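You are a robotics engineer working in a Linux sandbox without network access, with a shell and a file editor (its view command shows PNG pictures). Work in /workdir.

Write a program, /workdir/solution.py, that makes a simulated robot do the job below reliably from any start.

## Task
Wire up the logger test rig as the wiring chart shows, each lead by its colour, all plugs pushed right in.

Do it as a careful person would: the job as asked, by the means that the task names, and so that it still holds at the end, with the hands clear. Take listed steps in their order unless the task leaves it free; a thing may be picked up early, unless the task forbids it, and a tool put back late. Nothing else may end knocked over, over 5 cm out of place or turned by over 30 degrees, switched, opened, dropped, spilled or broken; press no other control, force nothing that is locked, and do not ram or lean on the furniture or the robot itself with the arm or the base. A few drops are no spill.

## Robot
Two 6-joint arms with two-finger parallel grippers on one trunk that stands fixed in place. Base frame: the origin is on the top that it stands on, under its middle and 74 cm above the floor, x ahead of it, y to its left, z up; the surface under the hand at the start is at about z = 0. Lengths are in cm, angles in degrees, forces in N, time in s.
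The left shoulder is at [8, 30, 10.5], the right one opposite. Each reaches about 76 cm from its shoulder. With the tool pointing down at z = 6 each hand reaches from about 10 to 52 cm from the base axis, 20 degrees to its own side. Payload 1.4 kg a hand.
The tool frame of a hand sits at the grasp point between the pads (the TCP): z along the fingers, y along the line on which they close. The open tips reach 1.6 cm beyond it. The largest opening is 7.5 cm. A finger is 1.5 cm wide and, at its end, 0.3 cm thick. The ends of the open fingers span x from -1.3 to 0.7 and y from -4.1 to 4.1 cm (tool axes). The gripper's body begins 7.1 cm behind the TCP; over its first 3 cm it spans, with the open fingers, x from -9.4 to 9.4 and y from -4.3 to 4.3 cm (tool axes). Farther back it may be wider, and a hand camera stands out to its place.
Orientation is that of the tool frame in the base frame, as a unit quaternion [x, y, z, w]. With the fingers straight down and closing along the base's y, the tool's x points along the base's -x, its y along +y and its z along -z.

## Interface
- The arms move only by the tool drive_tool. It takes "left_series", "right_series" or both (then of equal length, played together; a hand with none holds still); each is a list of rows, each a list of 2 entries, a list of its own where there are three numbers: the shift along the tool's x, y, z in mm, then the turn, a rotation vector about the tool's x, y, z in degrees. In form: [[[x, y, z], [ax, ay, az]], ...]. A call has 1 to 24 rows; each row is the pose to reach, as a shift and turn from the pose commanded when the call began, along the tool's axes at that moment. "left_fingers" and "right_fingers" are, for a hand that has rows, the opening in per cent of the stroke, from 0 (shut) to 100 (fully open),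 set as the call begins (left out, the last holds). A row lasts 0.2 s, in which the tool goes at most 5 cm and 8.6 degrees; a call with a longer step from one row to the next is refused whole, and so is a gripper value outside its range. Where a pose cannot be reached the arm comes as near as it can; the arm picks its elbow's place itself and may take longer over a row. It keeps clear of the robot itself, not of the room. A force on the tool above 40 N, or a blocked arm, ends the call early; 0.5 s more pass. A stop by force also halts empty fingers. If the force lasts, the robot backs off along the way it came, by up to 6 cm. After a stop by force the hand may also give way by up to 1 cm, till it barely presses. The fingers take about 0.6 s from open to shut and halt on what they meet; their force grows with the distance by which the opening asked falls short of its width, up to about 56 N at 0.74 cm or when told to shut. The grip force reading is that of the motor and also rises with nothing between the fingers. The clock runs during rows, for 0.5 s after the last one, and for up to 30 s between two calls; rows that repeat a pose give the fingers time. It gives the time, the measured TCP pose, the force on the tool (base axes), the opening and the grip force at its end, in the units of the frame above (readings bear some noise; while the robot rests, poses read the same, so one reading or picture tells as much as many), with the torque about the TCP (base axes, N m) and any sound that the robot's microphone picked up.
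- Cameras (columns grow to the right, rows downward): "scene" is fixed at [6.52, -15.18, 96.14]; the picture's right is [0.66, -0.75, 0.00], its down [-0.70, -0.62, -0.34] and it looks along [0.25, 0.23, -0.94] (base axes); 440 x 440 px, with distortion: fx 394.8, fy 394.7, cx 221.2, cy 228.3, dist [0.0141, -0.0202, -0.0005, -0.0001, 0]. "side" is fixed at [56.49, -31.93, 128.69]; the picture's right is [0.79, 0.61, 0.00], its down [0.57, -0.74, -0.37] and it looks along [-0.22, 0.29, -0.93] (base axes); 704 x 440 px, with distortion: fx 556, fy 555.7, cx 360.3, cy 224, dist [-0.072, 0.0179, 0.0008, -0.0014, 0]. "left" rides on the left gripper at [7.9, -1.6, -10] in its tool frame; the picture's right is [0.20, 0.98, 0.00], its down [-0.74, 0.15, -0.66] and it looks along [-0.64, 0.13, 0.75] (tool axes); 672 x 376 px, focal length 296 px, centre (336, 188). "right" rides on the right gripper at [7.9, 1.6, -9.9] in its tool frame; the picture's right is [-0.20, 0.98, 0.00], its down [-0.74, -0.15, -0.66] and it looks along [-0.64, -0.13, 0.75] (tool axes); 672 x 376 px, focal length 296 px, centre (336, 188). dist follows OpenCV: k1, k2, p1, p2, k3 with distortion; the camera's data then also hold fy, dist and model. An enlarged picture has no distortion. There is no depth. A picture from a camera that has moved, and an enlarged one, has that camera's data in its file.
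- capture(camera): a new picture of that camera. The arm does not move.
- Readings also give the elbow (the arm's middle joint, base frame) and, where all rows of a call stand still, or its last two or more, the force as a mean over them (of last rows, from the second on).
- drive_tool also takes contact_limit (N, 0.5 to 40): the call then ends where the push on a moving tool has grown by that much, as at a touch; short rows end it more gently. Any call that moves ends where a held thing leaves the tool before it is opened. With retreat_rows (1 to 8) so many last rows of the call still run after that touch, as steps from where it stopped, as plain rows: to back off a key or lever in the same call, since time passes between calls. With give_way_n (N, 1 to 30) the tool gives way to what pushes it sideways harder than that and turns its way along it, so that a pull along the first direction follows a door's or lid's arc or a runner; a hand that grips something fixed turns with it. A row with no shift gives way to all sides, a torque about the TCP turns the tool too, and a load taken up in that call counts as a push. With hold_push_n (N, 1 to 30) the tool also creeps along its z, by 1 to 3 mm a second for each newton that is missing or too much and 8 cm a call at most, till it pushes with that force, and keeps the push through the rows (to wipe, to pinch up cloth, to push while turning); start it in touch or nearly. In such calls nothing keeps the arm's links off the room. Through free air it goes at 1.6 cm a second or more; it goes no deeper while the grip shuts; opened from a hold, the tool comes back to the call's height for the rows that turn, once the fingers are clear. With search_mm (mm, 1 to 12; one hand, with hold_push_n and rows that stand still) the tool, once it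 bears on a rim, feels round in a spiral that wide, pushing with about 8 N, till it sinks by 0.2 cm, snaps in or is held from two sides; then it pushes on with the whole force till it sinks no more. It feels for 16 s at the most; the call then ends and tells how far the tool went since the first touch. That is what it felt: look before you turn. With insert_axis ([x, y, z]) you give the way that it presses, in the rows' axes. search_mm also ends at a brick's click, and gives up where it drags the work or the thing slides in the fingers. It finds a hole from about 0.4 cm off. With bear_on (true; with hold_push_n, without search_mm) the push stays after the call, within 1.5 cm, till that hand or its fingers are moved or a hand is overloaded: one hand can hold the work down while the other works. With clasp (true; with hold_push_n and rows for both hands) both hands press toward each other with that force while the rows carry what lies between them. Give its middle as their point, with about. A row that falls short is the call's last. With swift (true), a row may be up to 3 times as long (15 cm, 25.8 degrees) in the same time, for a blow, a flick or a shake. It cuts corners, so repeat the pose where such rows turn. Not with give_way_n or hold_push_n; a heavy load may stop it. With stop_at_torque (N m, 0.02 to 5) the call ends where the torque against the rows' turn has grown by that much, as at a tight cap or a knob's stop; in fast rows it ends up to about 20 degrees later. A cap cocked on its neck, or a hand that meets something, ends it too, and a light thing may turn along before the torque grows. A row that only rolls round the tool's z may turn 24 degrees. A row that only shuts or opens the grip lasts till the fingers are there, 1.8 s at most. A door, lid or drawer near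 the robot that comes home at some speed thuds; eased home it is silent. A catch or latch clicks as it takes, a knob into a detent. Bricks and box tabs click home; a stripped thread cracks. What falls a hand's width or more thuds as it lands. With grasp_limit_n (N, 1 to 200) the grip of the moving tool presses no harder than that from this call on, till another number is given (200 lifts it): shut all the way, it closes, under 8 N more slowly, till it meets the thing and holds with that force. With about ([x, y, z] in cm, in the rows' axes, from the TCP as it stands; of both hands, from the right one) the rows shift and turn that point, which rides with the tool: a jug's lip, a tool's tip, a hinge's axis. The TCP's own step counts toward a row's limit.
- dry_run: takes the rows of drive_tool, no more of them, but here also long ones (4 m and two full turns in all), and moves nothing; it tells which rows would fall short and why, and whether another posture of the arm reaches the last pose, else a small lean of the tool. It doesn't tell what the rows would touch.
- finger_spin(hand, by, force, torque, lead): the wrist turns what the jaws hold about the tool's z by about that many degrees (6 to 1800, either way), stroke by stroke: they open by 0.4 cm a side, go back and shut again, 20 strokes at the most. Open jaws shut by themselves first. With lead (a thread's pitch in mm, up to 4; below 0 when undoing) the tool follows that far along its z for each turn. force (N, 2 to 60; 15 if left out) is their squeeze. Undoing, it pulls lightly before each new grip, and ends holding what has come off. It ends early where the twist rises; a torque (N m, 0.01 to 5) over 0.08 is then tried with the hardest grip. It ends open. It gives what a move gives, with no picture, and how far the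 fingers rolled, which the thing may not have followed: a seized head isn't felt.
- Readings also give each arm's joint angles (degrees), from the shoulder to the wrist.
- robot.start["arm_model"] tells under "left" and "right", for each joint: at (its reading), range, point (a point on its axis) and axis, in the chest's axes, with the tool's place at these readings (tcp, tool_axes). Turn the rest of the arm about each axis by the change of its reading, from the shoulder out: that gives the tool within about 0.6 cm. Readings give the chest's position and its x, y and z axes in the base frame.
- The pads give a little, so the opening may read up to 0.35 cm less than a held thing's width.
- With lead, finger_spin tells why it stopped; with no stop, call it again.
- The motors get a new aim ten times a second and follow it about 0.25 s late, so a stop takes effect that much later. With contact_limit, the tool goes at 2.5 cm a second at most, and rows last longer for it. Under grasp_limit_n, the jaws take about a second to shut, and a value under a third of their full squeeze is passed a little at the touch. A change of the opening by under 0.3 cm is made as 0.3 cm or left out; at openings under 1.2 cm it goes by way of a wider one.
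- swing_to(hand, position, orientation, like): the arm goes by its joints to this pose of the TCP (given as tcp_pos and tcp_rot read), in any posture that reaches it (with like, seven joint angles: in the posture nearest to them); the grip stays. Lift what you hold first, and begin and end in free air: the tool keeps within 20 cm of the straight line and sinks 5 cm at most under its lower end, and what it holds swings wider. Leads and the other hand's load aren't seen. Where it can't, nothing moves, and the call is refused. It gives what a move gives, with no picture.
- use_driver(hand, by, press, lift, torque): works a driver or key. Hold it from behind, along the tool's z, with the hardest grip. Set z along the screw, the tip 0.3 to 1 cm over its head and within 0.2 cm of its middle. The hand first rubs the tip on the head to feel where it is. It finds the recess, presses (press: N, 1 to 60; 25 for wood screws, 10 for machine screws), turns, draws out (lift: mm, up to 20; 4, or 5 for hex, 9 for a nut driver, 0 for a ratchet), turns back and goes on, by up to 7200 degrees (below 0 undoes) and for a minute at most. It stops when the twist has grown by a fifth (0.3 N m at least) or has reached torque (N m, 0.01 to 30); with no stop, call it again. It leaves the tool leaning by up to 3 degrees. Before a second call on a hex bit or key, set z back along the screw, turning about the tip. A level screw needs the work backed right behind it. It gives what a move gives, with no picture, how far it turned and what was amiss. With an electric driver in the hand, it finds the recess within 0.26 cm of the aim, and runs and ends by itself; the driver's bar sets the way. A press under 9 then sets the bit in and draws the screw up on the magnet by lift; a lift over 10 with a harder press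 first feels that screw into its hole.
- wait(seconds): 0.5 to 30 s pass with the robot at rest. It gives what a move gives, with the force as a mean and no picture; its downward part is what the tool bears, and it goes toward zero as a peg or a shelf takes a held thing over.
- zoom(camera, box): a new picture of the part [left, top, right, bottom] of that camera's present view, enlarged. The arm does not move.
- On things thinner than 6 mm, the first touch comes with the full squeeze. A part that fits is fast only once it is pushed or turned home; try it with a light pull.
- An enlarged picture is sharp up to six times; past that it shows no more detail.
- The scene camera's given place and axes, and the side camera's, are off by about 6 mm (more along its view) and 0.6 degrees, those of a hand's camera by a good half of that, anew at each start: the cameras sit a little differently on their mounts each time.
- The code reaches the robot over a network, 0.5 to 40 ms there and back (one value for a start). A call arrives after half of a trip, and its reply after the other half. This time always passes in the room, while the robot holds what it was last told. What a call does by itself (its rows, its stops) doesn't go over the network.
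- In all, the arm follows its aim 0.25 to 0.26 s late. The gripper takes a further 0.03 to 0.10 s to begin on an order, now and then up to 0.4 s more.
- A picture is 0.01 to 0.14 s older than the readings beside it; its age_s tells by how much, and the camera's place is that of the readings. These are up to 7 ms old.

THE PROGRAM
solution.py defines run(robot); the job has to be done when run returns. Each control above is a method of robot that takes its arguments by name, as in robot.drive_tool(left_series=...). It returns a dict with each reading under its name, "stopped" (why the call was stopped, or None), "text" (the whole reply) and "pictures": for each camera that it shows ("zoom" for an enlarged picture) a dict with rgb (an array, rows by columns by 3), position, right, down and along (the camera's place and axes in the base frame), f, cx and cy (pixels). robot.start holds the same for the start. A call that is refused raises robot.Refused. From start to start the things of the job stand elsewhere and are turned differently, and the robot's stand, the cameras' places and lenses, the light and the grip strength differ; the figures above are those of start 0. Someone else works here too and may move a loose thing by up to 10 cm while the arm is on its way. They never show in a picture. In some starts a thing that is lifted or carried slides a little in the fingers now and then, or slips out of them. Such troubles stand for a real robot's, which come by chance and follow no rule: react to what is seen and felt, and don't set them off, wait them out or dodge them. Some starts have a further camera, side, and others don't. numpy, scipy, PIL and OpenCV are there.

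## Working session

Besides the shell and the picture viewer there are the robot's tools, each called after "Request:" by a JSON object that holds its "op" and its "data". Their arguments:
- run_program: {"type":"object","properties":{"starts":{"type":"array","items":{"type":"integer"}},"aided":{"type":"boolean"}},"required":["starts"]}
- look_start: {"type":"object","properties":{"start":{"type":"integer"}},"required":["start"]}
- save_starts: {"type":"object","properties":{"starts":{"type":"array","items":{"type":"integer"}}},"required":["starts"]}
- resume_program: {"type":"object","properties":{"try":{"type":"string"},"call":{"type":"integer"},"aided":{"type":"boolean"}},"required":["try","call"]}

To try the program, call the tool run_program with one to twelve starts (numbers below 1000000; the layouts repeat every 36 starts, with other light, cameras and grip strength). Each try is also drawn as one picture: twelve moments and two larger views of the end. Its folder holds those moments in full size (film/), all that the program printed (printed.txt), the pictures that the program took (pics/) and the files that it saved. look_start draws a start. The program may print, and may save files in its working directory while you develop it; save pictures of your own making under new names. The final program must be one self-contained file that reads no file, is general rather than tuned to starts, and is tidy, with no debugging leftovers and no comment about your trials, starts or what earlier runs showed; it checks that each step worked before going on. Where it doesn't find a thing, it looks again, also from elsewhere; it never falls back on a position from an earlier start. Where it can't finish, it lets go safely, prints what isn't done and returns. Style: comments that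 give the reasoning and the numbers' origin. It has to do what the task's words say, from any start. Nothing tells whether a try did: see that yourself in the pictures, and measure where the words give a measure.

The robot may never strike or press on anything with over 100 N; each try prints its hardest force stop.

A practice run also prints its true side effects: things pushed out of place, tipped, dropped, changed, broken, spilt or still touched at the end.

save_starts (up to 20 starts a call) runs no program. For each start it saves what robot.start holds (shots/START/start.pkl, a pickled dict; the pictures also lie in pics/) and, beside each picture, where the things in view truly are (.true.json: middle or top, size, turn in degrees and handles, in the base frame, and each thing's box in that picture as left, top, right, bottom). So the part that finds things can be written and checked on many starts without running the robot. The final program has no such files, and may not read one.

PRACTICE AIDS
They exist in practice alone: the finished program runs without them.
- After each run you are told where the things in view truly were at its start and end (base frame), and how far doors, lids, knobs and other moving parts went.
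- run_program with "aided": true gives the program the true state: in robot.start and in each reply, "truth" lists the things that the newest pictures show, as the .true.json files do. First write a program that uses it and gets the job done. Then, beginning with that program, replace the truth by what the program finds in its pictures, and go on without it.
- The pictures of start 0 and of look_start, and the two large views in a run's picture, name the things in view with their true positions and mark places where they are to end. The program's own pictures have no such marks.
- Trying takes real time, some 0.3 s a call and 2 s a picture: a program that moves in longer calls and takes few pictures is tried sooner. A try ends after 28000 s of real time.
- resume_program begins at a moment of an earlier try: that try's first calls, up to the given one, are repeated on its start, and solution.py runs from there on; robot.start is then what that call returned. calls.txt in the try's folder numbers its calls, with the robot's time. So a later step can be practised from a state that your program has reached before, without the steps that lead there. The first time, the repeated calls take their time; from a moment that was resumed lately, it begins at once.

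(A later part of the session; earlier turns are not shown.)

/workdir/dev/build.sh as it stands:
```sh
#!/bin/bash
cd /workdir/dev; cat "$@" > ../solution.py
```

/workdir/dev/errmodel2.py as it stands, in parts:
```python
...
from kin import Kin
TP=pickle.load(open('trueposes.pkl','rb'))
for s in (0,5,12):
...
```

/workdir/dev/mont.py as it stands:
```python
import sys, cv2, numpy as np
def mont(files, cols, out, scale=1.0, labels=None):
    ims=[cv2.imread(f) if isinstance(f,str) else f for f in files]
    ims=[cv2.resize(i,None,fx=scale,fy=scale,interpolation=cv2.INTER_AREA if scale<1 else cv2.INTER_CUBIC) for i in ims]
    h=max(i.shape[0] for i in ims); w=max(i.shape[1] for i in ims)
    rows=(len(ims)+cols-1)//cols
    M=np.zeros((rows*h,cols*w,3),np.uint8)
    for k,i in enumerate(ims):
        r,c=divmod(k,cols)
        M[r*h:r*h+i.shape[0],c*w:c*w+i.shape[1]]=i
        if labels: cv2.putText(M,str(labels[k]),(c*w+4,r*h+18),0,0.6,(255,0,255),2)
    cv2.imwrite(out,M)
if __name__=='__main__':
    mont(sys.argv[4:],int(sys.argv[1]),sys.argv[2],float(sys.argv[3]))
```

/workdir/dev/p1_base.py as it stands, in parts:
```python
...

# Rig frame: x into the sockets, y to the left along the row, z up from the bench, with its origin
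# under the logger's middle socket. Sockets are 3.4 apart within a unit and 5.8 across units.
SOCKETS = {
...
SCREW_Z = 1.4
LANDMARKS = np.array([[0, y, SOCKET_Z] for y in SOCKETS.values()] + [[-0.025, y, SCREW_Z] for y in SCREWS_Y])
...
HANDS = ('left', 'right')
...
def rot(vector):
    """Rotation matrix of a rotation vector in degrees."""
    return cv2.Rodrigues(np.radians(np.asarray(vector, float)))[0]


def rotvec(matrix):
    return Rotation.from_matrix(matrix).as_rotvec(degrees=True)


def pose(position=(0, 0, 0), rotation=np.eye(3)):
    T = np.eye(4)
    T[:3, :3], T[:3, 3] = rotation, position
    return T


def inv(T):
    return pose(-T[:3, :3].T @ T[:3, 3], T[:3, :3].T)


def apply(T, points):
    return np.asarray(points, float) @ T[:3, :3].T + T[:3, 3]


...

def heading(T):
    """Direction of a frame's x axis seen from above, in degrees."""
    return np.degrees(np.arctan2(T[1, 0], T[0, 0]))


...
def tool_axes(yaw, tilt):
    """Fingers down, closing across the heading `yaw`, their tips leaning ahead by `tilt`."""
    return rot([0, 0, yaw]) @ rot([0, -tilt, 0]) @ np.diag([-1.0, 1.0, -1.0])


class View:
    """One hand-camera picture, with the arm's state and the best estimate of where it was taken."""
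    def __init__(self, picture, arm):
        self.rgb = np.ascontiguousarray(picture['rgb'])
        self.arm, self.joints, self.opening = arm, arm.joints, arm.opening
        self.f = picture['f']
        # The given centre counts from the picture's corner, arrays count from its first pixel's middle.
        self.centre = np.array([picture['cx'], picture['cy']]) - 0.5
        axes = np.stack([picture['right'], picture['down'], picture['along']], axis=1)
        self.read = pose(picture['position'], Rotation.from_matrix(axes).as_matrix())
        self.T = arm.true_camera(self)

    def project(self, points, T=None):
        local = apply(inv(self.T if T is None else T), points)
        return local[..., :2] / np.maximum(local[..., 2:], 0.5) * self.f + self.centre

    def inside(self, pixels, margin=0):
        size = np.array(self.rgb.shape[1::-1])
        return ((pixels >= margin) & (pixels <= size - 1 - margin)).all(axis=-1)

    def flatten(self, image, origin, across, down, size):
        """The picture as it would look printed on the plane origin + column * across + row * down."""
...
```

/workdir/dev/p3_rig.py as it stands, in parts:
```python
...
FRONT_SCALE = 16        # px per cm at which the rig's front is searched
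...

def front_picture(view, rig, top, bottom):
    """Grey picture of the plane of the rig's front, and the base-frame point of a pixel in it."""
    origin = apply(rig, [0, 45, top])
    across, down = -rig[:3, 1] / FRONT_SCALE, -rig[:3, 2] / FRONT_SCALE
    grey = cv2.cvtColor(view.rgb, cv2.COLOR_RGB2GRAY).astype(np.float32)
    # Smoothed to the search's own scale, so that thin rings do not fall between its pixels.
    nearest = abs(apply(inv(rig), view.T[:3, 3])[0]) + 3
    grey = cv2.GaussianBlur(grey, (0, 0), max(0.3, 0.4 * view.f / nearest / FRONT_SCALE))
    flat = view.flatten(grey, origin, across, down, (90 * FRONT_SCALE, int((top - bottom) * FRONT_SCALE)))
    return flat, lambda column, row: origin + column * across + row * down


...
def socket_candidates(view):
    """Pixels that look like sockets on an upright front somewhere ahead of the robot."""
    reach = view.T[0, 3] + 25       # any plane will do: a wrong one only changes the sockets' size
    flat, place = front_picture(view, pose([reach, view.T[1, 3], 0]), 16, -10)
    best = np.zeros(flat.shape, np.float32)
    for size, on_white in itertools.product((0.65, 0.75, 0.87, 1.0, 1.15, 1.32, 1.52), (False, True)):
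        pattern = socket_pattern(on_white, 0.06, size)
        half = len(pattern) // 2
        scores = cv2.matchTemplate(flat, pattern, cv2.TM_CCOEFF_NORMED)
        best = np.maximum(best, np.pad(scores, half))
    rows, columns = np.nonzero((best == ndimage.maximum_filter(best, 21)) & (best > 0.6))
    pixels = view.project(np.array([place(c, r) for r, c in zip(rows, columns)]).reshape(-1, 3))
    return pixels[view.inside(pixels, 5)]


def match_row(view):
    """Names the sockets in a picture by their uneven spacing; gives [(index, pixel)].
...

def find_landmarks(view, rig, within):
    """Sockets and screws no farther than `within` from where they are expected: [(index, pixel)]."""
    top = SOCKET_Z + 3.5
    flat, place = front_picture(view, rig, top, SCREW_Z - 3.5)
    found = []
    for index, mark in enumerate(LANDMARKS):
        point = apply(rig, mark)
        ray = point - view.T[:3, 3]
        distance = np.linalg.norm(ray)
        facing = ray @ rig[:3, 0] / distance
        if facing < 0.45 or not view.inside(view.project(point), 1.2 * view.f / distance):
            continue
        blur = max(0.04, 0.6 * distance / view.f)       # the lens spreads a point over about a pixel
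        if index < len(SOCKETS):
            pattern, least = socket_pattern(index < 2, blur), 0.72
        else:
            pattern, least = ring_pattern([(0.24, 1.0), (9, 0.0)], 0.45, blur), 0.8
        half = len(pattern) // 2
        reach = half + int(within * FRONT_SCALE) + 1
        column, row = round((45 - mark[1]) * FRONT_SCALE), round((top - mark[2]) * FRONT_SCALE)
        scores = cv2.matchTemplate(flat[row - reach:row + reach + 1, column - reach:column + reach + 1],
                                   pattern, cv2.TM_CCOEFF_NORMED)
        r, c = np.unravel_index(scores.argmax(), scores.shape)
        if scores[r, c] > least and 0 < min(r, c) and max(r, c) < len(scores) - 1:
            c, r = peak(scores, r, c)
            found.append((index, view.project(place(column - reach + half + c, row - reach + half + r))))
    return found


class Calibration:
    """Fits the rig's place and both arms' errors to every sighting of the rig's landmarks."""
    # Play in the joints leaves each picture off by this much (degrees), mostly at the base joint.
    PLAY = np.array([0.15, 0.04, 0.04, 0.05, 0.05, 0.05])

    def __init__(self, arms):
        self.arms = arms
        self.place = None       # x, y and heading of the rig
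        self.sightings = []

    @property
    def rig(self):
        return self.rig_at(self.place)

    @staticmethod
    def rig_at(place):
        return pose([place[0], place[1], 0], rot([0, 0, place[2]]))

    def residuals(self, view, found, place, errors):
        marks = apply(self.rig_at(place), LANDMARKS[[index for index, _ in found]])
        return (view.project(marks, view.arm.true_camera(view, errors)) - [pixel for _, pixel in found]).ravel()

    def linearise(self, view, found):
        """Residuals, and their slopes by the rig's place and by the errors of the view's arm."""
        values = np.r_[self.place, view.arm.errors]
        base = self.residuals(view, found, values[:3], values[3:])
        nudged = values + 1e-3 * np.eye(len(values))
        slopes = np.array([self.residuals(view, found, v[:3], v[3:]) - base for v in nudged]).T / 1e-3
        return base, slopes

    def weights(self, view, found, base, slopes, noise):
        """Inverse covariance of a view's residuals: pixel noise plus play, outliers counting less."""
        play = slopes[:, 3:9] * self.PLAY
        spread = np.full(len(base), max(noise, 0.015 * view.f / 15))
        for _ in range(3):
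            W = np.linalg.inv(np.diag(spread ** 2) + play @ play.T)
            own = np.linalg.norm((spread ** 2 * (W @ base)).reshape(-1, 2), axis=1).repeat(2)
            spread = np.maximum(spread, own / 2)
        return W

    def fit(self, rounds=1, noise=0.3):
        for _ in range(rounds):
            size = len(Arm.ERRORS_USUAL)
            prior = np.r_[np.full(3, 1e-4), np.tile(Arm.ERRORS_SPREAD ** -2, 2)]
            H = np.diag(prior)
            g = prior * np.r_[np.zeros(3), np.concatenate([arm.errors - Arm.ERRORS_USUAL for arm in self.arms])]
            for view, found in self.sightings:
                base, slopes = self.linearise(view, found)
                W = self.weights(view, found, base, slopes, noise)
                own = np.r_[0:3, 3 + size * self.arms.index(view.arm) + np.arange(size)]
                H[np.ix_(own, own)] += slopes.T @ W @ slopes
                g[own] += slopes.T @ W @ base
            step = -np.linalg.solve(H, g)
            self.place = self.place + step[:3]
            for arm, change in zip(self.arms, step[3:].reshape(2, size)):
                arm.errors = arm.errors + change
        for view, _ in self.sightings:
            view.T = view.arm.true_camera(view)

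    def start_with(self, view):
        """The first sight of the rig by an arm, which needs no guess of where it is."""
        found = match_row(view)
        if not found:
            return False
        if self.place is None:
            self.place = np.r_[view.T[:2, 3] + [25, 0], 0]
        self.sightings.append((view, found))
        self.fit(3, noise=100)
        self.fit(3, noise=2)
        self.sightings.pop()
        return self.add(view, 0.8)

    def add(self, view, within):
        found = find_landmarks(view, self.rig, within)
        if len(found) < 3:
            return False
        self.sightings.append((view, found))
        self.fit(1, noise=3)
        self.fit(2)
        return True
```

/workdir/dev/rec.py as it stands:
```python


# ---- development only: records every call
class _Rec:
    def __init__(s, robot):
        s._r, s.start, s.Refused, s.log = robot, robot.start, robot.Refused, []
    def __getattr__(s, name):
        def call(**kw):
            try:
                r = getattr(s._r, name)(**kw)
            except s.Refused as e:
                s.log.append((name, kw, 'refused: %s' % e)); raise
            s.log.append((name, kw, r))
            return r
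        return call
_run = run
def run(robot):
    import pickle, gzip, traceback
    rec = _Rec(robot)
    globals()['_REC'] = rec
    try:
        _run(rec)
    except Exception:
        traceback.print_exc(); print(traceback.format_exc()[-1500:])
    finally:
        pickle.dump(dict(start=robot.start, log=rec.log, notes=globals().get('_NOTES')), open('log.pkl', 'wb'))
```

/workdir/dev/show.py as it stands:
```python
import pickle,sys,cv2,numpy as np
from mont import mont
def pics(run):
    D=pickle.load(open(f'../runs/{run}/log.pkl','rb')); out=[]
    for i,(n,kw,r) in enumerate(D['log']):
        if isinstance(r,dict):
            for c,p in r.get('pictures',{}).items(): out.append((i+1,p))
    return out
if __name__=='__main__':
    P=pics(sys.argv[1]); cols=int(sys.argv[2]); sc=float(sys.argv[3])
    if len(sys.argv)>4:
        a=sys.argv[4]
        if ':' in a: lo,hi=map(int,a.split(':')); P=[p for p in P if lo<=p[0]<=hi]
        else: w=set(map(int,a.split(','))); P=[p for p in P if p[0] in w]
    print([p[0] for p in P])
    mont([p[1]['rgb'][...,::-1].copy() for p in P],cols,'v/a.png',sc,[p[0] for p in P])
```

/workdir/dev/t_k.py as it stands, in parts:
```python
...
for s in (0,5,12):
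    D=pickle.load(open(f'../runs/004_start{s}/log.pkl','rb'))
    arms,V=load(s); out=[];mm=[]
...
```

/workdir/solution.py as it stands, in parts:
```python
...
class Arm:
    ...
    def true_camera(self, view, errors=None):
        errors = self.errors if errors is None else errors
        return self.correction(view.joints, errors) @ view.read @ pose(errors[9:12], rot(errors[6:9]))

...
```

```bash
cd /workdir/dev; mkdir -p old; cp p1_base.py p2_arm.py p3_rig.py old/
python - <<'E'
s=open('p1_base.py').read()
s=s.replace("""# Rig frame: x into the sockets, y to the left along the row, z up from the bench, with its origin
# under the logger's middle socket. Sockets are 3.4 apart within a unit and 5.8 across units.""",
"""# All places are given in the rig's frame: x into the sockets, y to the left along their row, z up
# from the bench, with the origin under the logger's middle socket.
# Sockets are 3.4 apart within a unit and 5.8 across units.""")
s=s.replace("""        self.T = arm.true_camera(self)
""","""        self.lash = arm.lash
        self.T = arm.camera_of(self)
""")
open('p1_base.py','w').write(s)
E
cat > p2_arm.py <<'E'


# ---------------------------------------------------------------------------------------------
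# The arms
# ---------------------------------------------------------------------------------------------

class Arm:
    """Kinematics and motion of one arm, in true poses rather than in those that the motors read.

    `errors` holds what lies between the two, and is fitted to pictures by Calibration.
    """
    JOINTS = [0, 1, 3, 4, 5, 6]     # the readings list seven joints, of which the third is fixed
    BASE, OFFSETS, SAG, MOUNT = slice(0, 6), slice(6, 12), slice(12, 15), slice(15, 21)
    # BASE: the robot's place (cm) and turn (degrees) in the rig's frame. OFFSETS: of each joint
    # (degrees). SAG: of the three lifting joints (degrees per N m). MOUNT: the camera's shift and
    # turn on the hand. The spreads follow the robot's data sheet.
    USUAL = np.r_[-45, np.zeros(11), 0.04, 0.07, 0.25, np.zeros(6)]
    SPREAD = np.r_[50, 50, 0.6, 1.0, 1.0, 20, 0.1, 1.0, 1.0, 2.0, 2.0, 2.0, 0.02, 0.03, 0.1,
                   0.25, 0.25, 0.4, 0.35, 0.35, 0.35]
    # Measured on the arm: free play of the first joint to either side (degrees), how far each joint
    # trails its command through friction (degrees), and the joints' stiffness (N m per radian).
    LASH = 0.16
    FRICTION = np.array([0.2, 0.42, 0.4, 0.35, 0.3, 0.25])
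    STIFFNESS = np.array([80, 80, 80, 10, 10, 10])

    def __init__(self, robot, name):
        self.robot, self.name = robot, name
        self.side = 1 if name == 'left' else -1
        model, chest = robot.start['arm_model'][name], np.array(robot.start['chest position'])
        self.zero = np.array(model['at'])[self.JOINTS]
        self.limits = np.array(model['range'])[self.JOINTS]
        self.points = np.array(model['point'])[self.JOINTS] + chest
        axes = np.array(model['axis'])[self.JOINTS]
        self.axes = axes / np.linalg.norm(axes, axis=1, keepdims=True)
        tool = Rotation.from_matrix(np.array(model['tool_axes']).T).as_matrix()
        self.tool_at_zero = pose(np.array(model['tcp']) + chest, tool)
        self.errors = self.USUAL.copy()
        self.joints, self.lash, self.mount = self.zero, 0.0, None
        self.take(robot.start)
        self.aim = self.read        # the pose last commanded, on which the next rows build
        self.mount = inv(self.read) @ View(robot.start['pictures'][name], self).read

    def take(self, reply):
        name, before = self.name, self.joints
        self.reply = reply
        self.opening = reply[name + '_width']
        self.force = np.array(reply.get(name + '_mean force', reply[name + '_force']))
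        # The joints are given to 0.1 degrees only; the tool's pose, given to 0.01 cm, sharpens them.
        read = pose(reply[name + '_tcp_pos'], Rotation.from_quat(reply[name + '_tcp_rot']).as_matrix())
        joints = np.array(reply[name + '_joint angles'])[self.JOINTS]
        now, J = self.jacobian(joints)
        weights = 1 / np.repeat([0.012, 0.06], 3)
        J, miss = weights[:, None] * J, weights * difference(read, now)
        self.joints = joints + np.linalg.solve(J.T @ J + np.eye(6) / 0.04 ** 2, J.T @ miss)
        self.read = self.chain(self.joints)[0]
        self.lash = float(np.clip(self.lash + before[0] - self.joints[0], -self.LASH, self.LASH))

    # -- kinematics

    def chain(self, joints):
        """The tool's pose in the base frame, and each joint's axis and a point on it."""
        T, axes, points = np.eye(4), [], []
        for axis, point, angle in zip(self.axes, self.points, joints - self.zero):
            axes.append(T[:3, :3] @ axis)
            points.append(T[:3, :3] @ point + T[:3, 3])
            R = rot(axis * angle)
            T = T @ pose(point - R @ point, R)
        return T @ self.tool_at_zero, np.array(axes), np.array(points)

    def jacobian(self, joints):
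        """The tool's pose, and its shift (cm) and turn (degrees) per degree of each joint."""
        T, axes, points = self.chain(joints)
        return T, np.hstack([np.radians(np.cross(axes, T[:3, 3] - points)), axes]).T

    def gravity(self, joints):
        """Torque of the arm's own weight on the three lifting joints (N m).

        The masses (kg) of upper arm, forearm and hand are rough: the sag per N m is fitted.
        """
        T, axes, points = self.chain(joints)
        loads = [((points[1] + points[2]) / 2, 1.2), ((points[2] + points[3]) / 2, 1.0),
                 (0.7 * points[4] + 0.3 * T[:3, 3], 1.2)]
        levers = [sum(mass * (middle - points[j]) for middle, mass in loads[j - 1:]) for j in (1, 2, 3)]
        return 0.0981 * np.cross(axes[1:4], levers)[:, 2] * -1

    def true_joints(self, joints, lash):
        return joints + self.errors[self.OFFSETS] + np.r_[lash, self.errors[self.SAG] * self.gravity(joints), 0, 0]

    @property
    def base(self):
        return nudge(self.errors[self.BASE])

    @property
    def tool(self):
        return self.base @ self.chain(self.true_joints(self.joints, self.lash))[0]

    @property
    def camera_on_tool(self):
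        return self.mount @ nudge(self.errors[self.MOUNT])

    def camera_of(self, view):
        hand = self.base @ self.chain(self.true_joints(view.joints, view.lash))[0]
        return hand @ inv(self.chain(view.joints)[0]) @ view.read @ nudge(self.errors[self.MOUNT])

    def solve(self, T, joints=None):
        """The joint readings at which the tool truly is at T, and what they miss it by.

        The miss is in cm, with 3 degrees counting as 1 cm.
        """
        joints = self.joints if joints is None else joints
        goal, weights = inv(self.base) @ T, np.repeat([1, 1 / 3], 3)
        for _ in range(50):
            now, J = self.jacobian(self.true_joints(joints, self.lash))
            J, miss = weights[:, None] * J, weights * difference(goal, now)
            step = np.linalg.solve(J.T @ J + 1e-4 * np.eye(6), J.T @ miss)
            joints, before = np.clip(joints + step * 25 / max(25, np.abs(step).max()), *self.limits.T), joints
            if np.abs(joints - before).max() < 0.003:
                break
        return joints, np.linalg.norm(miss)

    # -- senses and motion

    def look(self, box=None):
        if box is None:
            return View(self.robot.capture(camera=self.name)['pictures'][self.name], self)
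        return View(self.robot.zoom(camera=self.name, box=[int(v) for v in box])['pictures']['zoom'], self)

    def play(self, poses, opening=None, **options):
        """Commands these poses of the base frame, one a row. False if the robot stopped short."""
        if opening is not None:
            options[self.name + '_fingers'] = float(np.clip(opening / 7.5 * 100, 0, 100))
        for first in range(0, len(poses), 24):      # 24 rows fit in a call
            part = poses[first:first + 24]
            local = [inv(self.aim) @ T for T in part]
            rows = [[(10 * T[:3, 3]).tolist(), rotvec(T[:3, :3]).tolist()] for T in local]
            self.take(self.robot.drive_tool(**{self.name + '_series': rows}, **options))
            self.aim = self.read if self.reply['stopped'] else part[-1]
            if self.reply['stopped']:
                return False
        return True

    def route(self, ends, step):
        """Rows from the last command through these poses, `step` cm and 7 degrees a row at most."""
        path = [self.aim]
        for end in ends:
            start, way = path[-1], difference(end, path[-1])
            count = int(max(np.linalg.norm(way[:3]) / step, np.linalg.norm(way[3:]) / 7)) + 1
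            path += [pose(start[:3, 3] + way[:3] * k / count, rot(way[3:] * k / count) @ start[:3, :3])
                     for k in range(1, count + 1)]
        return path[1:]

    def move(self, *targets, step=3.0, opening=None, **options):
        """Goes through the true poses in straight lines, to within a few millimetres."""
        joints, ends = self.joints, []
        for target in targets:
            joints = self.solve(target, joints)[0]
            ends.append(self.chain(joints)[0])
        return self.play(self.route(ends, step) + ends[-1:], opening, **options)

    def swing(self, T):
        """Goes to a true pose by the joints. Unlike rows, this sets the command to a known pose."""
        self.aim = self.chain(self.solve(T)[0])[0]
        self.take(self.robot.swing_to(hand=self.name, position=self.aim[:3, 3].tolist(),
                                      orientation=Rotation.from_matrix(self.aim[:3, :3]).as_quat().tolist()))
E
python - <<'E'
s=open('p1_base.py').read()
s=s.replace('''def heading(T):''','''def nudge(values):
    """The pose of a shift (cm) and a rotation vector (degrees)."""
    return pose(values[:3], rot(values[3:]))


def difference(A, B):
    """Shift and rotation vector, in the axes that both are given in, that take pose B to pose A."""
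    return np.r_[A[:3, 3] - B[:3, 3], rotvec(A[:3, :3] @ B[:3, :3].T)]


def heading(T):''')
s=s.replace('''    def inside(self''','''    def slopes(self, points):
        """How the points' pixels move per cm that the points move: an array of 2 x 3 matrices."""
        local = apply(inv(self.T), points)
        J = np.zeros((len(local), 2, 3))
        J[:, 0, 0] = J[:, 1, 1] = 1
        J[:, :, 2] = -local[:, :2] / local[:, 2:]
        return (J * (self.f / local[:, 2])[:, None, None]) @ self.T[:3, :3].T

    def inside(self''')
open('p1_base.py','w').write(s)

s=open('p3_rig.py').read()
s=s[:s.index('class Calibration')]
s=s.replace('''def front_picture(view, rig, top, bottom):
    """Grey picture of the plane of the rig's front, and the base-frame point of a pixel in it."""
    origin = apply(rig, [0, 45, top])
    across, down = -rig[:3, 1] / FRONT_SCALE, -rig[:3, 2] / FRONT_SCALE
''','''def front_picture(view, origin, height):
    """Grey picture of an upright plane 90 cm wide from its top left corner, and a pixel's place."""
    across, down = np.array([0, -1, 0]) / FRONT_SCALE, np.array([0, 0, -1]) / FRONT_SCALE
''').replace("nearest = abs(apply(inv(rig), view.T[:3, 3])[0]) + 3","nearest = abs(origin[0] - view.T[0, 3]) + 3").replace("int((top - bottom) * FRONT_SCALE)","int(height * FRONT_SCALE)")
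s=s.replace('''    reach = view.T[0, 3] + 25       # any plane will do: a wrong one only changes the sockets' size
    flat, place = front_picture(view, pose([reach, view.T[1, 3], 0]), 16, -10)
''','''    # Any plane will do: a wrong one only changes the sockets' size.
    flat, place = front_picture(view, np.array([view.T[0, 3] + 25, view.T[1, 3] + 45, 16]), 26)
''')
s=s.replace("def find_landmarks(view, rig, within):","def find_landmarks(view, within):").replace("front_picture(view, rig, top, SCREW_Z - 3.5)","front_picture(view, np.array([0, 45, top]), top + 2)")
s=s.replace('''        point = apply(rig, mark)
        ray = point - view.T[:3, 3]
        distance = np.linalg.norm(ray)
        facing = ray @ rig[:3, 0] / distance
        if facing < 0.45 or not view.inside(view.project(point), 1.2 * view.f / distance):''','''        ray = mark - view.T[:3, 3]
        distance = np.linalg.norm(ray)
        if ray[0] / distance < 0.45 or not view.inside(view.project(mark), 1.2 * view.f / distance):''')
s+='''class Calibration:
    """Fits one arm's errors, and with them its place before the rig, to all landmarks it has seen."""
    # Each picture is off a little on its own (degrees at each joint): play, and the readings' rounding.
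    PLAY = np.array([0.08, 0.03, 0.03, 0.06, 0.06, 0.06])

    def __init__(self, arm):
        self.arm = arm
        self.sightings = []

    def linearise(self, view, found):
        """Pixel residuals of a view's landmarks, and their slopes by the arm's errors."""
        arm = self.arm
        view.T, base = arm.camera_of(view), arm.base
        marks = LANDMARKS[[index for index, _ in found]]
        _, axes, points = arm.chain(arm.true_joints(view.joints, view.lash))

        def turns(axes, points):
            return np.radians(np.cross(axes[None], marks[:, None] - points))

        def shifts(axes):
            return np.broadcast_to(axes, (len(marks), 3, 3))

        joints = turns(axes @ base[:3, :3].T, apply(base, points))
        camera = view.T[:3, :3].T
        motions = np.concatenate([shifts(np.eye(3)), turns(np.eye(3), base[:3, 3]), joints,
                                  joints[:, 1:4] * arm.gravity(view.joints)[:, None],
                                  shifts(camera), turns(camera, view.T[:3, 3])], axis=1)
        slopes = -view.slopes(marks) @ motions.transpose(0, 2, 1)
        return (view.project(marks) - [pixel for _, pixel in found]).ravel(), slopes.reshape(2 * len(marks), -1)

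    def weights(self, view, residuals, slopes, noise):
        """Inverse covariance of a view's residuals: pixel noise plus play, outliers counting less."""
        play = slopes[:, Arm.OFFSETS] * self.PLAY
        spread = np.full(len(residuals), noise * np.sqrt(view.f / 296))
        for _ in range(3):
            W = np.linalg.inv(np.diag(spread ** 2) + play @ play.T)
            own = np.linalg.norm((spread ** 2 * (W @ residuals)).reshape(-1, 2), axis=1).repeat(2)
            spread = np.maximum(spread, own / 1.5)
        return W

    def fit(self, rounds, noise=0.15):
        arm = self.arm
        for _ in range(rounds):
            H = np.diag(Arm.SPREAD ** -2.0)
            g = H @ (arm.errors - Arm.USUAL)
            for view, found in self.sightings:
                residuals, slopes = self.linearise(view, found)
                weighted = slopes.T @ self.weights(view, residuals, slopes, noise)
                H, g = H + weighted @ slopes, g + weighted @ residuals
            arm.errors = arm.errors - np.linalg.solve(H, g)

    def place(self, view, found):
        """Sets the view's pose, with the share of its residuals that is the play's, and gives that play."""
        arm = self.arm
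        residuals, slopes = self.linearise(view, found)
        play = -self.PLAY ** 2 * (slopes[:, Arm.OFFSETS].T @ self.weights(view, residuals, slopes, 0.15) @ residuals)
        joints = arm.true_joints(view.joints, view.lash)
        view.T = arm.base @ arm.chain(joints + play)[0] @ inv(arm.base @ arm.chain(joints)[0]) @ view.T
        return play

    def start_with(self, view):
        """The first sight of the rig, which needs no guess of where it is."""
        found = match_row(view)
        if not found:
            return False
        self.sightings = [(view, found)]
        self.fit(3, noise=100)
        self.fit(3, noise=2)
        self.sightings = []
        view.T = self.arm.camera_of(view)
        return self.add(view, 0.8)

    def add(self, view, within):
        found = find_landmarks(view, within)
        if len(found) < 3:
            return False
        self.sightings.append((view, found))
        self.fit(1, noise=3)
        self.fit(2)
        self.place(view, found)
        return True
'''
open('p3_rig.py','w').write(s)
E
cat > t_cal.py <<'E'
import pickle,sys,time,types
exec(''.join(open(f).read() for f in('p1_base.py','p2_arm.py','p3_rig.py')))
np.set_printoptions(precision=2,suppress=True,linewidth=170)
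from mont import mont
if __name__=='__main__':
  TP=pickle.load(open('trueposes.pkl','rb'))
  for s in (0,5,12):
    D=pickle.load(open(f'../runs/004_start{s}/log.pkl','rb'))
    rb=types.SimpleNamespace(start=pickle.load(open(f'../shots/{s}/start.pkl','rb')))
    arms=[Arm(rb,h) for h in HANDS]; V=[]
    for l in D['log']:
        a=arms[HANDS.index(l['hand'])]; a.take(l['read']); V.append(View(l['pic'],a))
    W=inv(pose([*TP[s]['place'][:2],0],rot([0,0,TP[s]['place'][2]])))
    for a,first in zip(arms,(12,32)):
        C=Calibration(a); t=time.time(); print(C.start_with(V[first]),a.gravity(a.joints))
        for i,v in enumerate(V):
            if v.arm is not a or i==first: continue
            v.T=a.camera_of(v); f=find_landmarks(v,1.2)
            if f: print(len(f),'%.1f'%np.sqrt(np.mean(C.linearise(v,f)[0]**2)),end=' | ')
            C.add(v,1.2)
        print(time.time()-t); print(a.errors)
        P=np.array([C.place(v,f) for v,f in C.sightings]); print('play',P.std(0))
        print([round(float(np.sqrt(np.mean((v.project(LANDMARKS[[i for i,_ in f]])-[p for _,p in f])**2))),2) for v,f in C.sightings])
        E=np.array([difference(v.T@pose([0,0,14]),W@TP[s]['T'][V.index(v)]@pose([0,0,14])) for v,f in C.sightings]); print('vs sfm',E.mean(0),E.std(0))
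E
python t_cal.py
```

```text
True [3.95 4.84 0.66]
9 5.0 | 13 0.3 | 11 0.4 | 9 0.5 | 3 0.7 | 11 0.2 | 12 0.3 | 1 0.6 | 16 0.4 | 12 0.3 | 14 0.3 | 1 0.9 | 11 1.1 | 10 0.5 | 8 0.6 | 3 1.1 | 9 0.7 | 2 1.4 | 14 0.7 | 1.3858642578125
[-45.52  -2.93  -0.08   0.2   -0.87   1.53  -0.    -0.02   0.27  -3.48  -0.85   0.04   0.05   0.06   0.22   0.03   0.01   0.03   0.36   0.07   0.04]
play [0.03 0.01 0.01 0.01 0.03 0.03]
[0.13, 0.06, 0.06, 0.09, 0.05, 0.08, 0.15, 0.08, 0.17, 0.11, 0.2, 0.33, 0.05, 0.06, 0.09, 0.06, 0.18]
vs sfm [-0.01 -0.01  0.02  0.02  0.07  0.05] [0.02 0.01 0.02 0.02 0.04 0.03]
True [4.02 4.83 0.65]
6 4.9 | 9 0.1 | 8 1.3 | 9 0.2 | 2 0.4 | 10 2.3 | 9 0.3 | 2 0.2 | 13 0.6 | 16 0.2 | 13 0.3 | 15 0.5 | 8 0.2 | 8 0.1 | 1 0.2 | 5 0.9 | 1 1.6 | 12 0.9 | 1.1713550090789795
[-44.04  -2.85  -0.43  -0.12  -0.72   1.89   0.    -0.15   0.14   1.06   2.08   3.31   0.05   0.07   0.25   0.36  -0.15  -0.91   0.03  -0.08  -0.16]
play [0.03 0.01 0.01 0.01 0.03 0.02]
[0.17, 0.08, 0.06, 0.06, 0.07, 0.1, 0.06, 0.14, 0.1, 0.06, 0.17, 0.17, 0.06, 0.09, 0.07]
vs sfm [-0.01  0.02  0.01 -0.04  0.03 -0.05] [0.02 0.02 0.02 0.04 0.04 0.05]
True [3.95 4.83 0.65]
6 2.4 | 10 0.2 | 9 0.2 | 9 0.2 | 1 0.3 | 8 1.1 | 9 0.4 | 4 0.9 | 14 0.7 | 17 0.3 | 13 0.2 | 1 0.3 | 11 0.8 | 7 0.5 | 8 0.3 | 1 0.6 | 5 1.1 | 10 1.1 | 1.3133091926574707
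[-47.75   8.53  -0.23   0.21  -0.91   0.51   0.     0.16  -0.12  -2.95  -0.15  -2.26   0.04   0.07   0.23  -0.08   0.01   0.05   0.14  -0.15   0.01]
play [0.04 0.01 0.01 0.01 0.04 0.02]
[0.17, 0.24, 0.2, 0.18, 0.06, 0.06, 0.07, 0.09, 0.12, 0.2, 0.08, 0.05, 0.14, 0.04, 0.09, 0.22]
vs sfm [-0.04 -0.01  0.02  0.04 -0.01  0.07] [0.03 0.02 0.03 0.04 0.06 0.04]
True [3.94 4.84 0.66]
9 5.3 | 14 0.3 | 8 0.7 | 8 0.8 | 11 0.6 | 12 0.7 | 16 0.7 | 11 0.5 | 12 0.4 | 2 0.7 | 14 1.9 | 9 0.1 | 8 0.3 | 2 0.4 | 9 0.8 | 2 2.0 | 13 1.4 | 1.3160278797149658
[-45.44   8.34  -0.19  -0.26  -0.76   0.71   0.    -0.07   0.7    1.54  -0.16   2.21   0.04   0.07   0.21   0.01  -0.05   0.34   0.02  -0.11  -0.  ]
play [0.05 0.02 0.01 0.02 0.03 0.03]
[0.14, 0.07, 0.09, 0.06, 0.11, 0.11, 0.06, 0.16, 0.07, 0.08, 1.52, 0.05, 0.09, 0.08, 0.07]
vs sfm [ 0.01  0.01  0.01 -0.01  0.06 -0.03] [0.02 0.02 0.02 0.05 0.06 0.04]
True [3.98 4.84 0.66]
10 2.0 | 16 0.4 | 12 0.8 | 11 0.5 | 14 0.5 | 16 0.3 | 1 0.5 | 19 0.4 | 10 0.3 | 13 0.3 | 2 0.7 | 12 0.4 | 13 0.2 | 12 0.3 | 1 0.1 | 8 0.6 | 3 1.2 | 14 1.0 | 1.2499778270721436
[-43.87 -12.11  -0.03  -0.1   -1.15  -1.31   0.     0.27   0.61   0.18   3.18   1.5    0.03   0.07   0.21  -0.07  -0.     0.12  -0.01   0.06   0.02]
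play [0.04 0.01 0.01 0.02 0.02 0.03]
[0.19, 0.16, 0.18, 0.11, 0.08, 0.06, 0.21, 0.18, 0.14, 0.09, 0.11, 0.1, 0.2, 0.06, 0.1, 0.2]
vs sfm [ 0.01 -0.    0.01  0.01  0.05  0.  ] [0.01 0.01 0.01 0.03 0.04 0.03]
True [3.94 4.85 0.67]
4 5.7 | 7 0.3 | 6 1.0 | 7 0.3 | 1 0.4 | 7 1.7 | 8 0.8 | 3 1.4 | 11 0.5 | 15 0.4 | 10 0.7 | 2 1.1 | 15 0.8 | 5 0.3 | 5 0.3 | 3 1.0 | 9 0.7 | 2.079627513885498
[-44.12 -12.04  -0.    -0.24  -0.07  -0.52  -0.    -0.34   0.13  -0.83  -0.39   1.93   0.03   0.07   0.21   0.23  -0.03  -0.72  -0.03   0.04  -0.03]
play [0.03 0.02 0.01 0.02 0.03 0.02]
[0.23, 0.28, 0.29, 0.07, 0.11, 0.12, 0.07, 0.1, 0.27, 0.23, 0.21, 0.11, 0.09, 0.09, 0.04, 0.09]
vs sfm [-0.04  0.02  0.05 -0.07  0.09 -0.1 ] [0.03 0.02 0.03 0.03 0.05 0.03]
```

```bash
cd /workdir/dev
cat > x4.py <<'E'


np.set_printoptions(precision=2,suppress=True,linewidth=170)
_NOTES=[]
def run(robot):
    L,R=arms=[Arm(robot,h) for h in HANDS]
    # side views of the fingers (rig frame guess: base at x=-45)
    L.swing(pose([-15,8,13],tool_axes(0,0))); L.move(L.tool,opening=1.2)
    R.swing(pose([-13,-12,12],tool_axes(60,30))); R.move(pose([-13,-5,9],tool_axes(90,35)))
    def zoom(a,p,w):
        v=View(robot.start['pictures'][a.name],a); v.T=a.tool@a.camera_on_tool; u=v.project(p)
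        u=np.clip(u,[w/2,w*.28],[672-w/2,376-w*.28])
        return a.look([u[0]-w/2,u[1]-w*.28,u[0]+w/2,u[1]+w*.28])
    zoom(R,L.tool[:3,3],400); zoom(R,L.tool[:3,3],130)
    L.move(pose([-15,8,13],tool_axes(-90,0))); zoom(R,L.tool[:3,3],130)
    L.move(pose([-15,8,13],tool_axes(-45,0)),opening=4); zoom(R,L.tool[:3,3],130)
    R.move(pose([-13,-25,14],tool_axes(0,10)))
    rng=np.random.default_rng(1)
    for mode in ('back','dither','dither2'):
        E=[]
        for k in range(8):
            T=pose(np.array([-12,rng.uniform(-3,25),8])+rng.normal(0,1,3),tool_axes(rng.uniform(-20,20),30))
            L.move(T); e=[np.linalg.norm(difference(L.tool,T)[:3])]
            q=L.solve(T)[0]; cmd=q.copy()
            for it in range(3):
                need=q-L.joints; before=L.joints
                if mode=='back':
                    lead=cmd-L.joints; want=np.sign(need)*L.FRICTION
                    cmd=np.where(np.abs(need)<0.03,L.joints+0.7*lead,np.where(lead*np.sign(need)>0.6*L.FRICTION,cmd+need,q+want*0.9))
                    L.play([L.chain(cmd)[0]]*2)
                else:
                    if it: cmd=cmd+0.7*need
                    amp=[1.5,1.5,-1.3,-1.3,1.15,1.15,-1.0,-1.0,0.9,0.9,-0.8,-0.8,0.7,0.7,0] if mode=='dither' else [2,-1.85,1.7,-1.55,1.4,-1.25,1.1,-0.95,0.8,0]
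                    L.play([L.chain(cmd+a*L.FRICTION)[0] for a in amp])
                e.append(np.linalg.norm(difference(L.tool,T)[:3]))
                _NOTES.append(dict(mode=mode,it=it,q=q,cmd=cmd.copy(),before=before,after=L.joints,err=difference(L.tool,T)))
            if k<3:
                b=L.tool; L.take(robot.wait(seconds=4)); e.append(np.linalg.norm(difference(L.tool,b)[:3]))
            else: e.append(0)
            E.append(e)
        E=np.array(E)*10; print(mode,'mean mm',E.mean(0),'max',E.max(0),L.reply['time_s'])
E
./build.sh p1_base.py p2_arm.py p3_rig.py x4.py rec.py
```

```text
(no output)
```

Request:
{"op": "run_program", "data": {"starts": [0], "aided": true}}

```text
start 0: the program ran to its end; ended at 15 s after 13 calls; force stops 0; side effects: none; picture: runs/008_start0/film.png
truly, at the start (base frame, cm): red patch lead middle [26.1, 23.4, 0.3]; red patch plug middle [36.5, 24.6, 0.6], turned -95.0 degrees; red patch plug middle [36.2, 20.6, 0.6], turned -95.0 degrees; black patch lead middle [29.1, 7.3, 0.3]; black patch plug middle [39.5, 8.0, 0.6], turned -98.0 degrees; black patch plug middle [39.3, 4.0, 0.6], turned -99.0 degrees; blue patch lead middle [29.3, 32.4, 0.3]; blue patch plug middle [39.7, 34.4, 0.6], turned -90.0 degrees; blue patch plug middle [39.7, 30.4, 0.6], turned -90.0 degrees; yellow patch lead middle [26.5, 15.0, 0.3]; yellow patch plug middle [37.2, 16.4, 0.6], turned -87.0 degrees; yellow patch plug middle [36.3, 12.9, 0.6], turned -92.0 degrees; green patch lead middle [26.7, -19.4, 0.3]; green patch plug middle [37.2, -20.2, 0.6], turned -105.0 degrees; green patch plug middle [36.1, -24.1, 0.6], turned -105.0 degrees; orange patch lead middle [25.7, -3.8, 0.3]
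truly, at the end (base frame, cm): red patch lead middle [26.1, 23.4, 0.3]; red patch plug middle [36.5, 24.6, 0.6], turned -95.0 degrees; red patch plug middle [36.2, 20.6, 0.6], turned -95.0 degrees; black patch lead middle [29.1, 7.3, 0.3]; black patch plug middle [39.5, 8.0, 0.6], turned -98.0 degrees; black patch plug middle [39.3, 4.0, 0.6], turned -99.0 degrees; blue patch lead middle [29.3, 32.4, 0.3]; blue patch plug middle [39.7, 34.4, 0.6], turned -90.0 degrees; blue patch plug middle [39.7, 30.4, 0.6], turned -90.0 degrees; yellow patch lead middle [26.5, 15.0, 0.3]; yellow patch plug middle [37.2, 16.4, 0.6], turned -87.0 degrees; yellow patch plug middle [36.3, 12.9, 0.6], turned -92.0 degrees; green patch lead middle [26.7, -19.4, 0.3]; green patch plug middle [37.2, -20.2, 0.6], turned -105.0 degrees; green patch plug middle [36.1, -24.1, 0.6], turned -105.0 degrees; orange patch lead middle [25.7, -3.8, 0.3]
Traceback (most recent call last):
  File "solution.py", line 556, in run
    _run(rec)
    ~~~~^^^^^
  File "solution.py", line 523, in run
    L.play([L.chain(cmd)[0]]*2)
    ~~~~~~^^^^^^^^^^^^^^^^^^^^^
  File "solution.py", line 266, in play
    self.take(self.robot.drive_tool(**{self.name + '_series': rows}, **options))
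              ~~~~~~~~~~~~~~~~~~~~~^^^^^^^^^^^^^^^^^^^^^^^^^^^^^^^^^^^^^^^^^^^^
  File "solution.py", line 544, in call
    r = getattr(s._r, name)(**kw)
Refused: row 1 steps farther than a row can; nothing moved
Traceback (most recent call last):
  File "solution.py", line 556, in run
    _run(rec)
    ~~~~^^^^^
  File "solution.py", line 523, in run
    L.play([L.chain(cmd)[0]]*2)
    ~~~~~~^^^^^^^^^^^^^^^^^^^^^
  File "solution.py", line 266, in play
    self.take(self.robot.drive_tool(**{self.name + '_series': rows}, **options))
              ~~~~~~~~~~~~~~~~~~~~~^^^^^^^^^^^^^^^^^^^^^^^^^^^^^^^^^^^^^^^^^^^^
  File "solution.py", line 544, in call
    r = getattr(s._r, name)(**kw)
Refused: row 1 steps farther than a row can; nothing moved
```

```bash
cd /workdir/dev; ls ../runs | tail -2; python show.py 008_start0 2 1.2
```

```text
007_start2
008_start0
[5, 6, 8, 10]
```

View /workdir/dev/v/a.png

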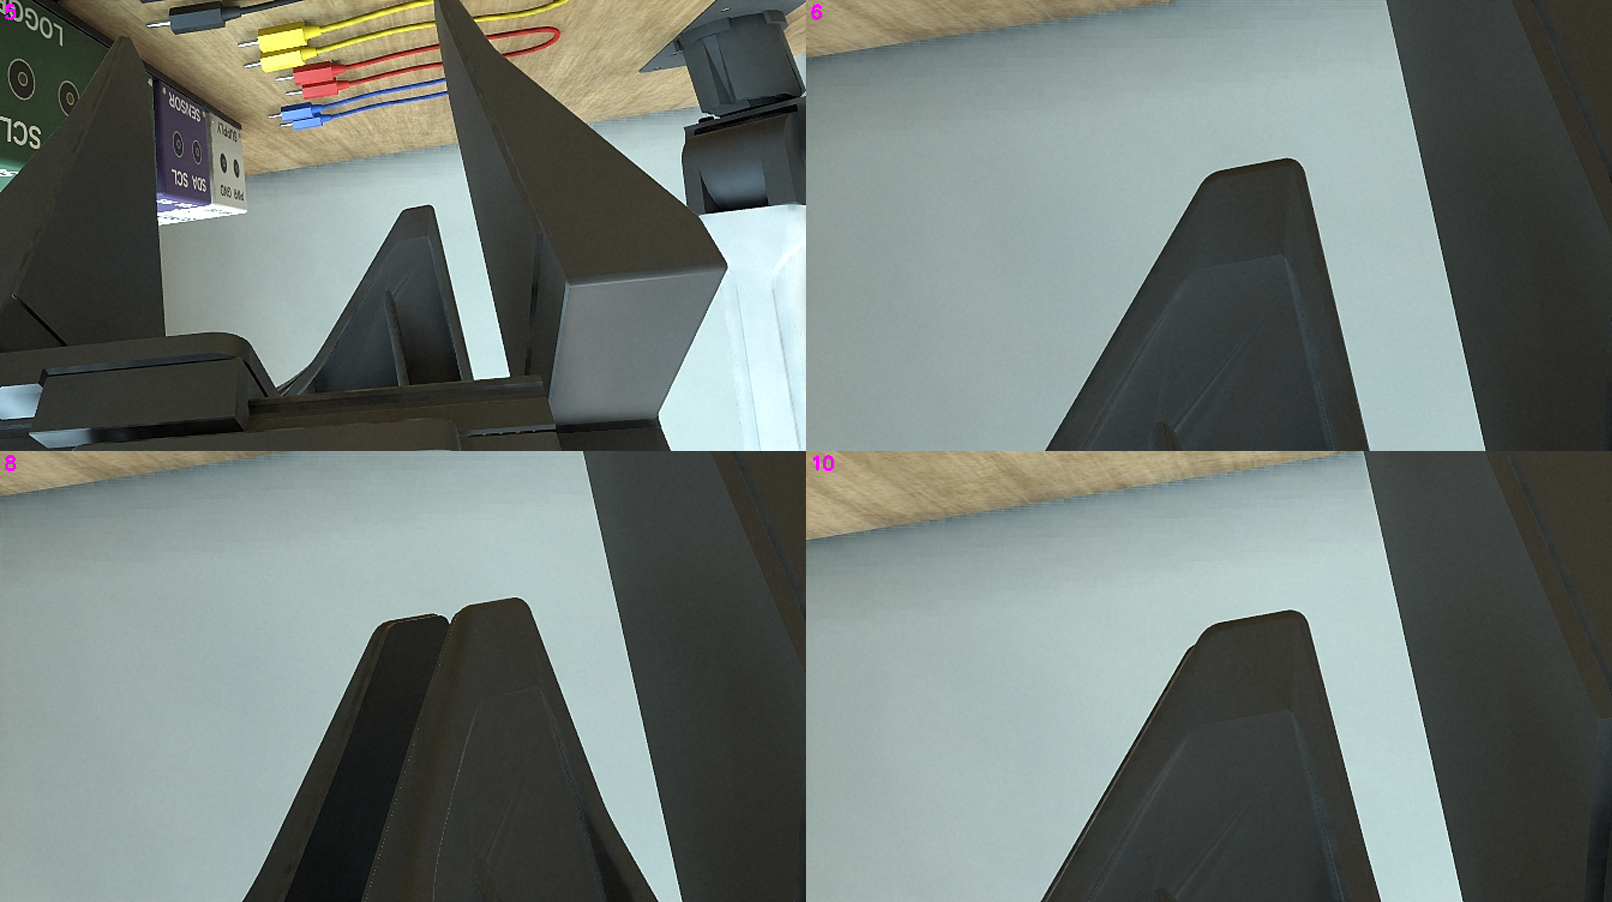

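```bash
cd /workdir/dev; cat > lg.py <<'E'
import pickle,sys,re
D=pickle.load(open(f'../runs/{sys.argv[1]}/log.pkl','rb')); lo,hi=(int(v) for v in sys.argv[2:4])
for i,(n,kw,r) in enumerate(D['log'],1):
    if not lo<=i<=hi: continue
    if not isinstance(r,dict): print(i,n,r); continue
    h='right' if 'right_series' in kw or kw.get('hand')=='right' or kw.get('camera')=='right' else 'left'
    rest=[l for l in r['text'].split('\n') if not re.match(r'(left|right)_|chest|time_s|(left|right) joints allow',l)]
    if n in('zoom','capture'): print(i,n,kw); continue
    print(i,n,h,len(kw.get(h+'_series',[])),{k:v for k,v in kw.items() if 'series' not in k and n!='swing_to'},r.get('time_s'),r.get(h+'_tcp_pos'),'w',r.get(h+'_width'),'F',r.get(h+'_mean force',r.get(h+'_force')),r.get(h+'_joint angles') if len(sys.argv)>4 else '',r['stopped'] or '',rest or '')
E
python lg.py 008_start0 1 20 j
```

```text
1 swing_to left 0 {} 1.2 [30.43, 7.67, 13.06] w 7.51 F [2.4, -1.1, 1.0] [37.6, 19.5, 0.0, 80.2, 79.1, 89.6, 37.5]  
2 drive_tool left 2 {'left_fingers': 16.0} 2.1 [30.34, 7.67, 13.09] w 1.16 F [-0.7, 1.1, -0.3] [37.6, 19.6, 0.0, 80.1, 79.4, 89.5, 37.5]  
3 swing_to right 0 {} 3.2 [32.4, -11.92, 12.24] w 7.51 F [2.5, 0.7, 0.0] [30.6, -5.8, 0.0, 112.6, 46.1, 76.2, -25.4]  
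4 drive_tool right 6 {} 5.0 [32.07, -5.07, 9.33] w 7.51 F [-0.6, -1.3, -0.2] [36.3, 5.1, 0.0, 109.0, 42.8, 62.9, -48.0]  
5 zoom {'camera': 'right', 'box': [188, 149, 588, 373]}
6 zoom {'camera': 'right', 'box': [323, 225, 453, 298]}
7 drive_tool left 14 {} 7.1 [30.34, 7.91, 13.24] w 1.16 F [0.8, 0.0, 0.6] [43.0, 21.5, 0.0, 77.1, 80.3, 89.6, -6.9]  ['left hand out of reach, approached as far as the arm can: row 8 (row 8: the arm would meet the other arm; short by 0.0 cm and 5.0 degrees)']
8 zoom {'camera': 'right', 'box': [323, 227, 453, 300]}
9 drive_tool left 8 {'left_fingers': 53.333333333333336} 9.2 [30.16, 7.69, 12.9] w 3.94 F [1.6, -0.8, 0.5] [38.6, 20.7, 0.0, 79.1, 80.2, 90.0, 32.5]  
10 zoom {'camera': 'right', 'box': [326, 222, 456, 295]}
11 drive_tool right 15 {} 12.8 [32.08, -24.79, 14.2] w 7.51 F [-1.3, -0.4, -0.7] [10.6, -1.7, 0.0, 101.6, 69.4, 91.4, 9.9]  
12 drive_tool left 8 {} 14.9 [31.0, 13.13, 6.84] w 3.94 F [1.0, -0.6, 0.8] [42.0, 2.0, 0.0, 115.8, 53.1, 118.2, 71.9]  
13 drive_tool refused: row 1 steps farther than a row can; nothing moved
```

```bash
cd /workdir/dev; cat > t_f.py <<'E'
from t_cal import *
D=pickle.load(open(f'../runs/008_start0/log.pkl','rb')); rb=types.SimpleNamespace(start=D['start']); L,R=arms=[Arm(rb,h) for h in HANDS]
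for a in arms: a.take(D['log'][3][2])
L.errors[:]=[-45.52,-2.93,-0.08,0.2,-0.87,1.53,-0.,-0.02,0.27,-3.48,-0.85,0.04,0.05,0.06,0.22,0.03,0.01,0.03,0.36,0.07,0.04]
R.errors[:]=[-44.04,-2.85,-0.43,-0.12,-0.72,1.89,0.,-0.15,0.14,1.06,2.08,3.31,0.05,0.07,0.25,0.36,-0.15,-0.91,0.03,-0.08,-0.16]
ims=[]
for k in (4,5):
    v=View(D['log'][k][2]['pictures']['zoom'],R); T=L.tool; S=60
    im=v.flatten(v.rgb,apply(T,[-7,-0.8,-8]),T[:3,0]/S,T[:3,2]/S,(12*S,12*S))[...,::-1].copy()
    im=np.clip(im.astype(float)**.7*6,0,255).astype(np.uint8)
    for g in range(13):
        cv2.line(im,(g*S,0),(g*S,720),(0,0,255) if g==7 else (0,120,0),1); cv2.line(im,(0,g*S),(720,g*S),(0,0,255) if g==8 else (0,120,0),1)
    ims.append(im)
mont(ims,2,'v/a.png')
E
python t_f.py
```

```text
(no output)
```

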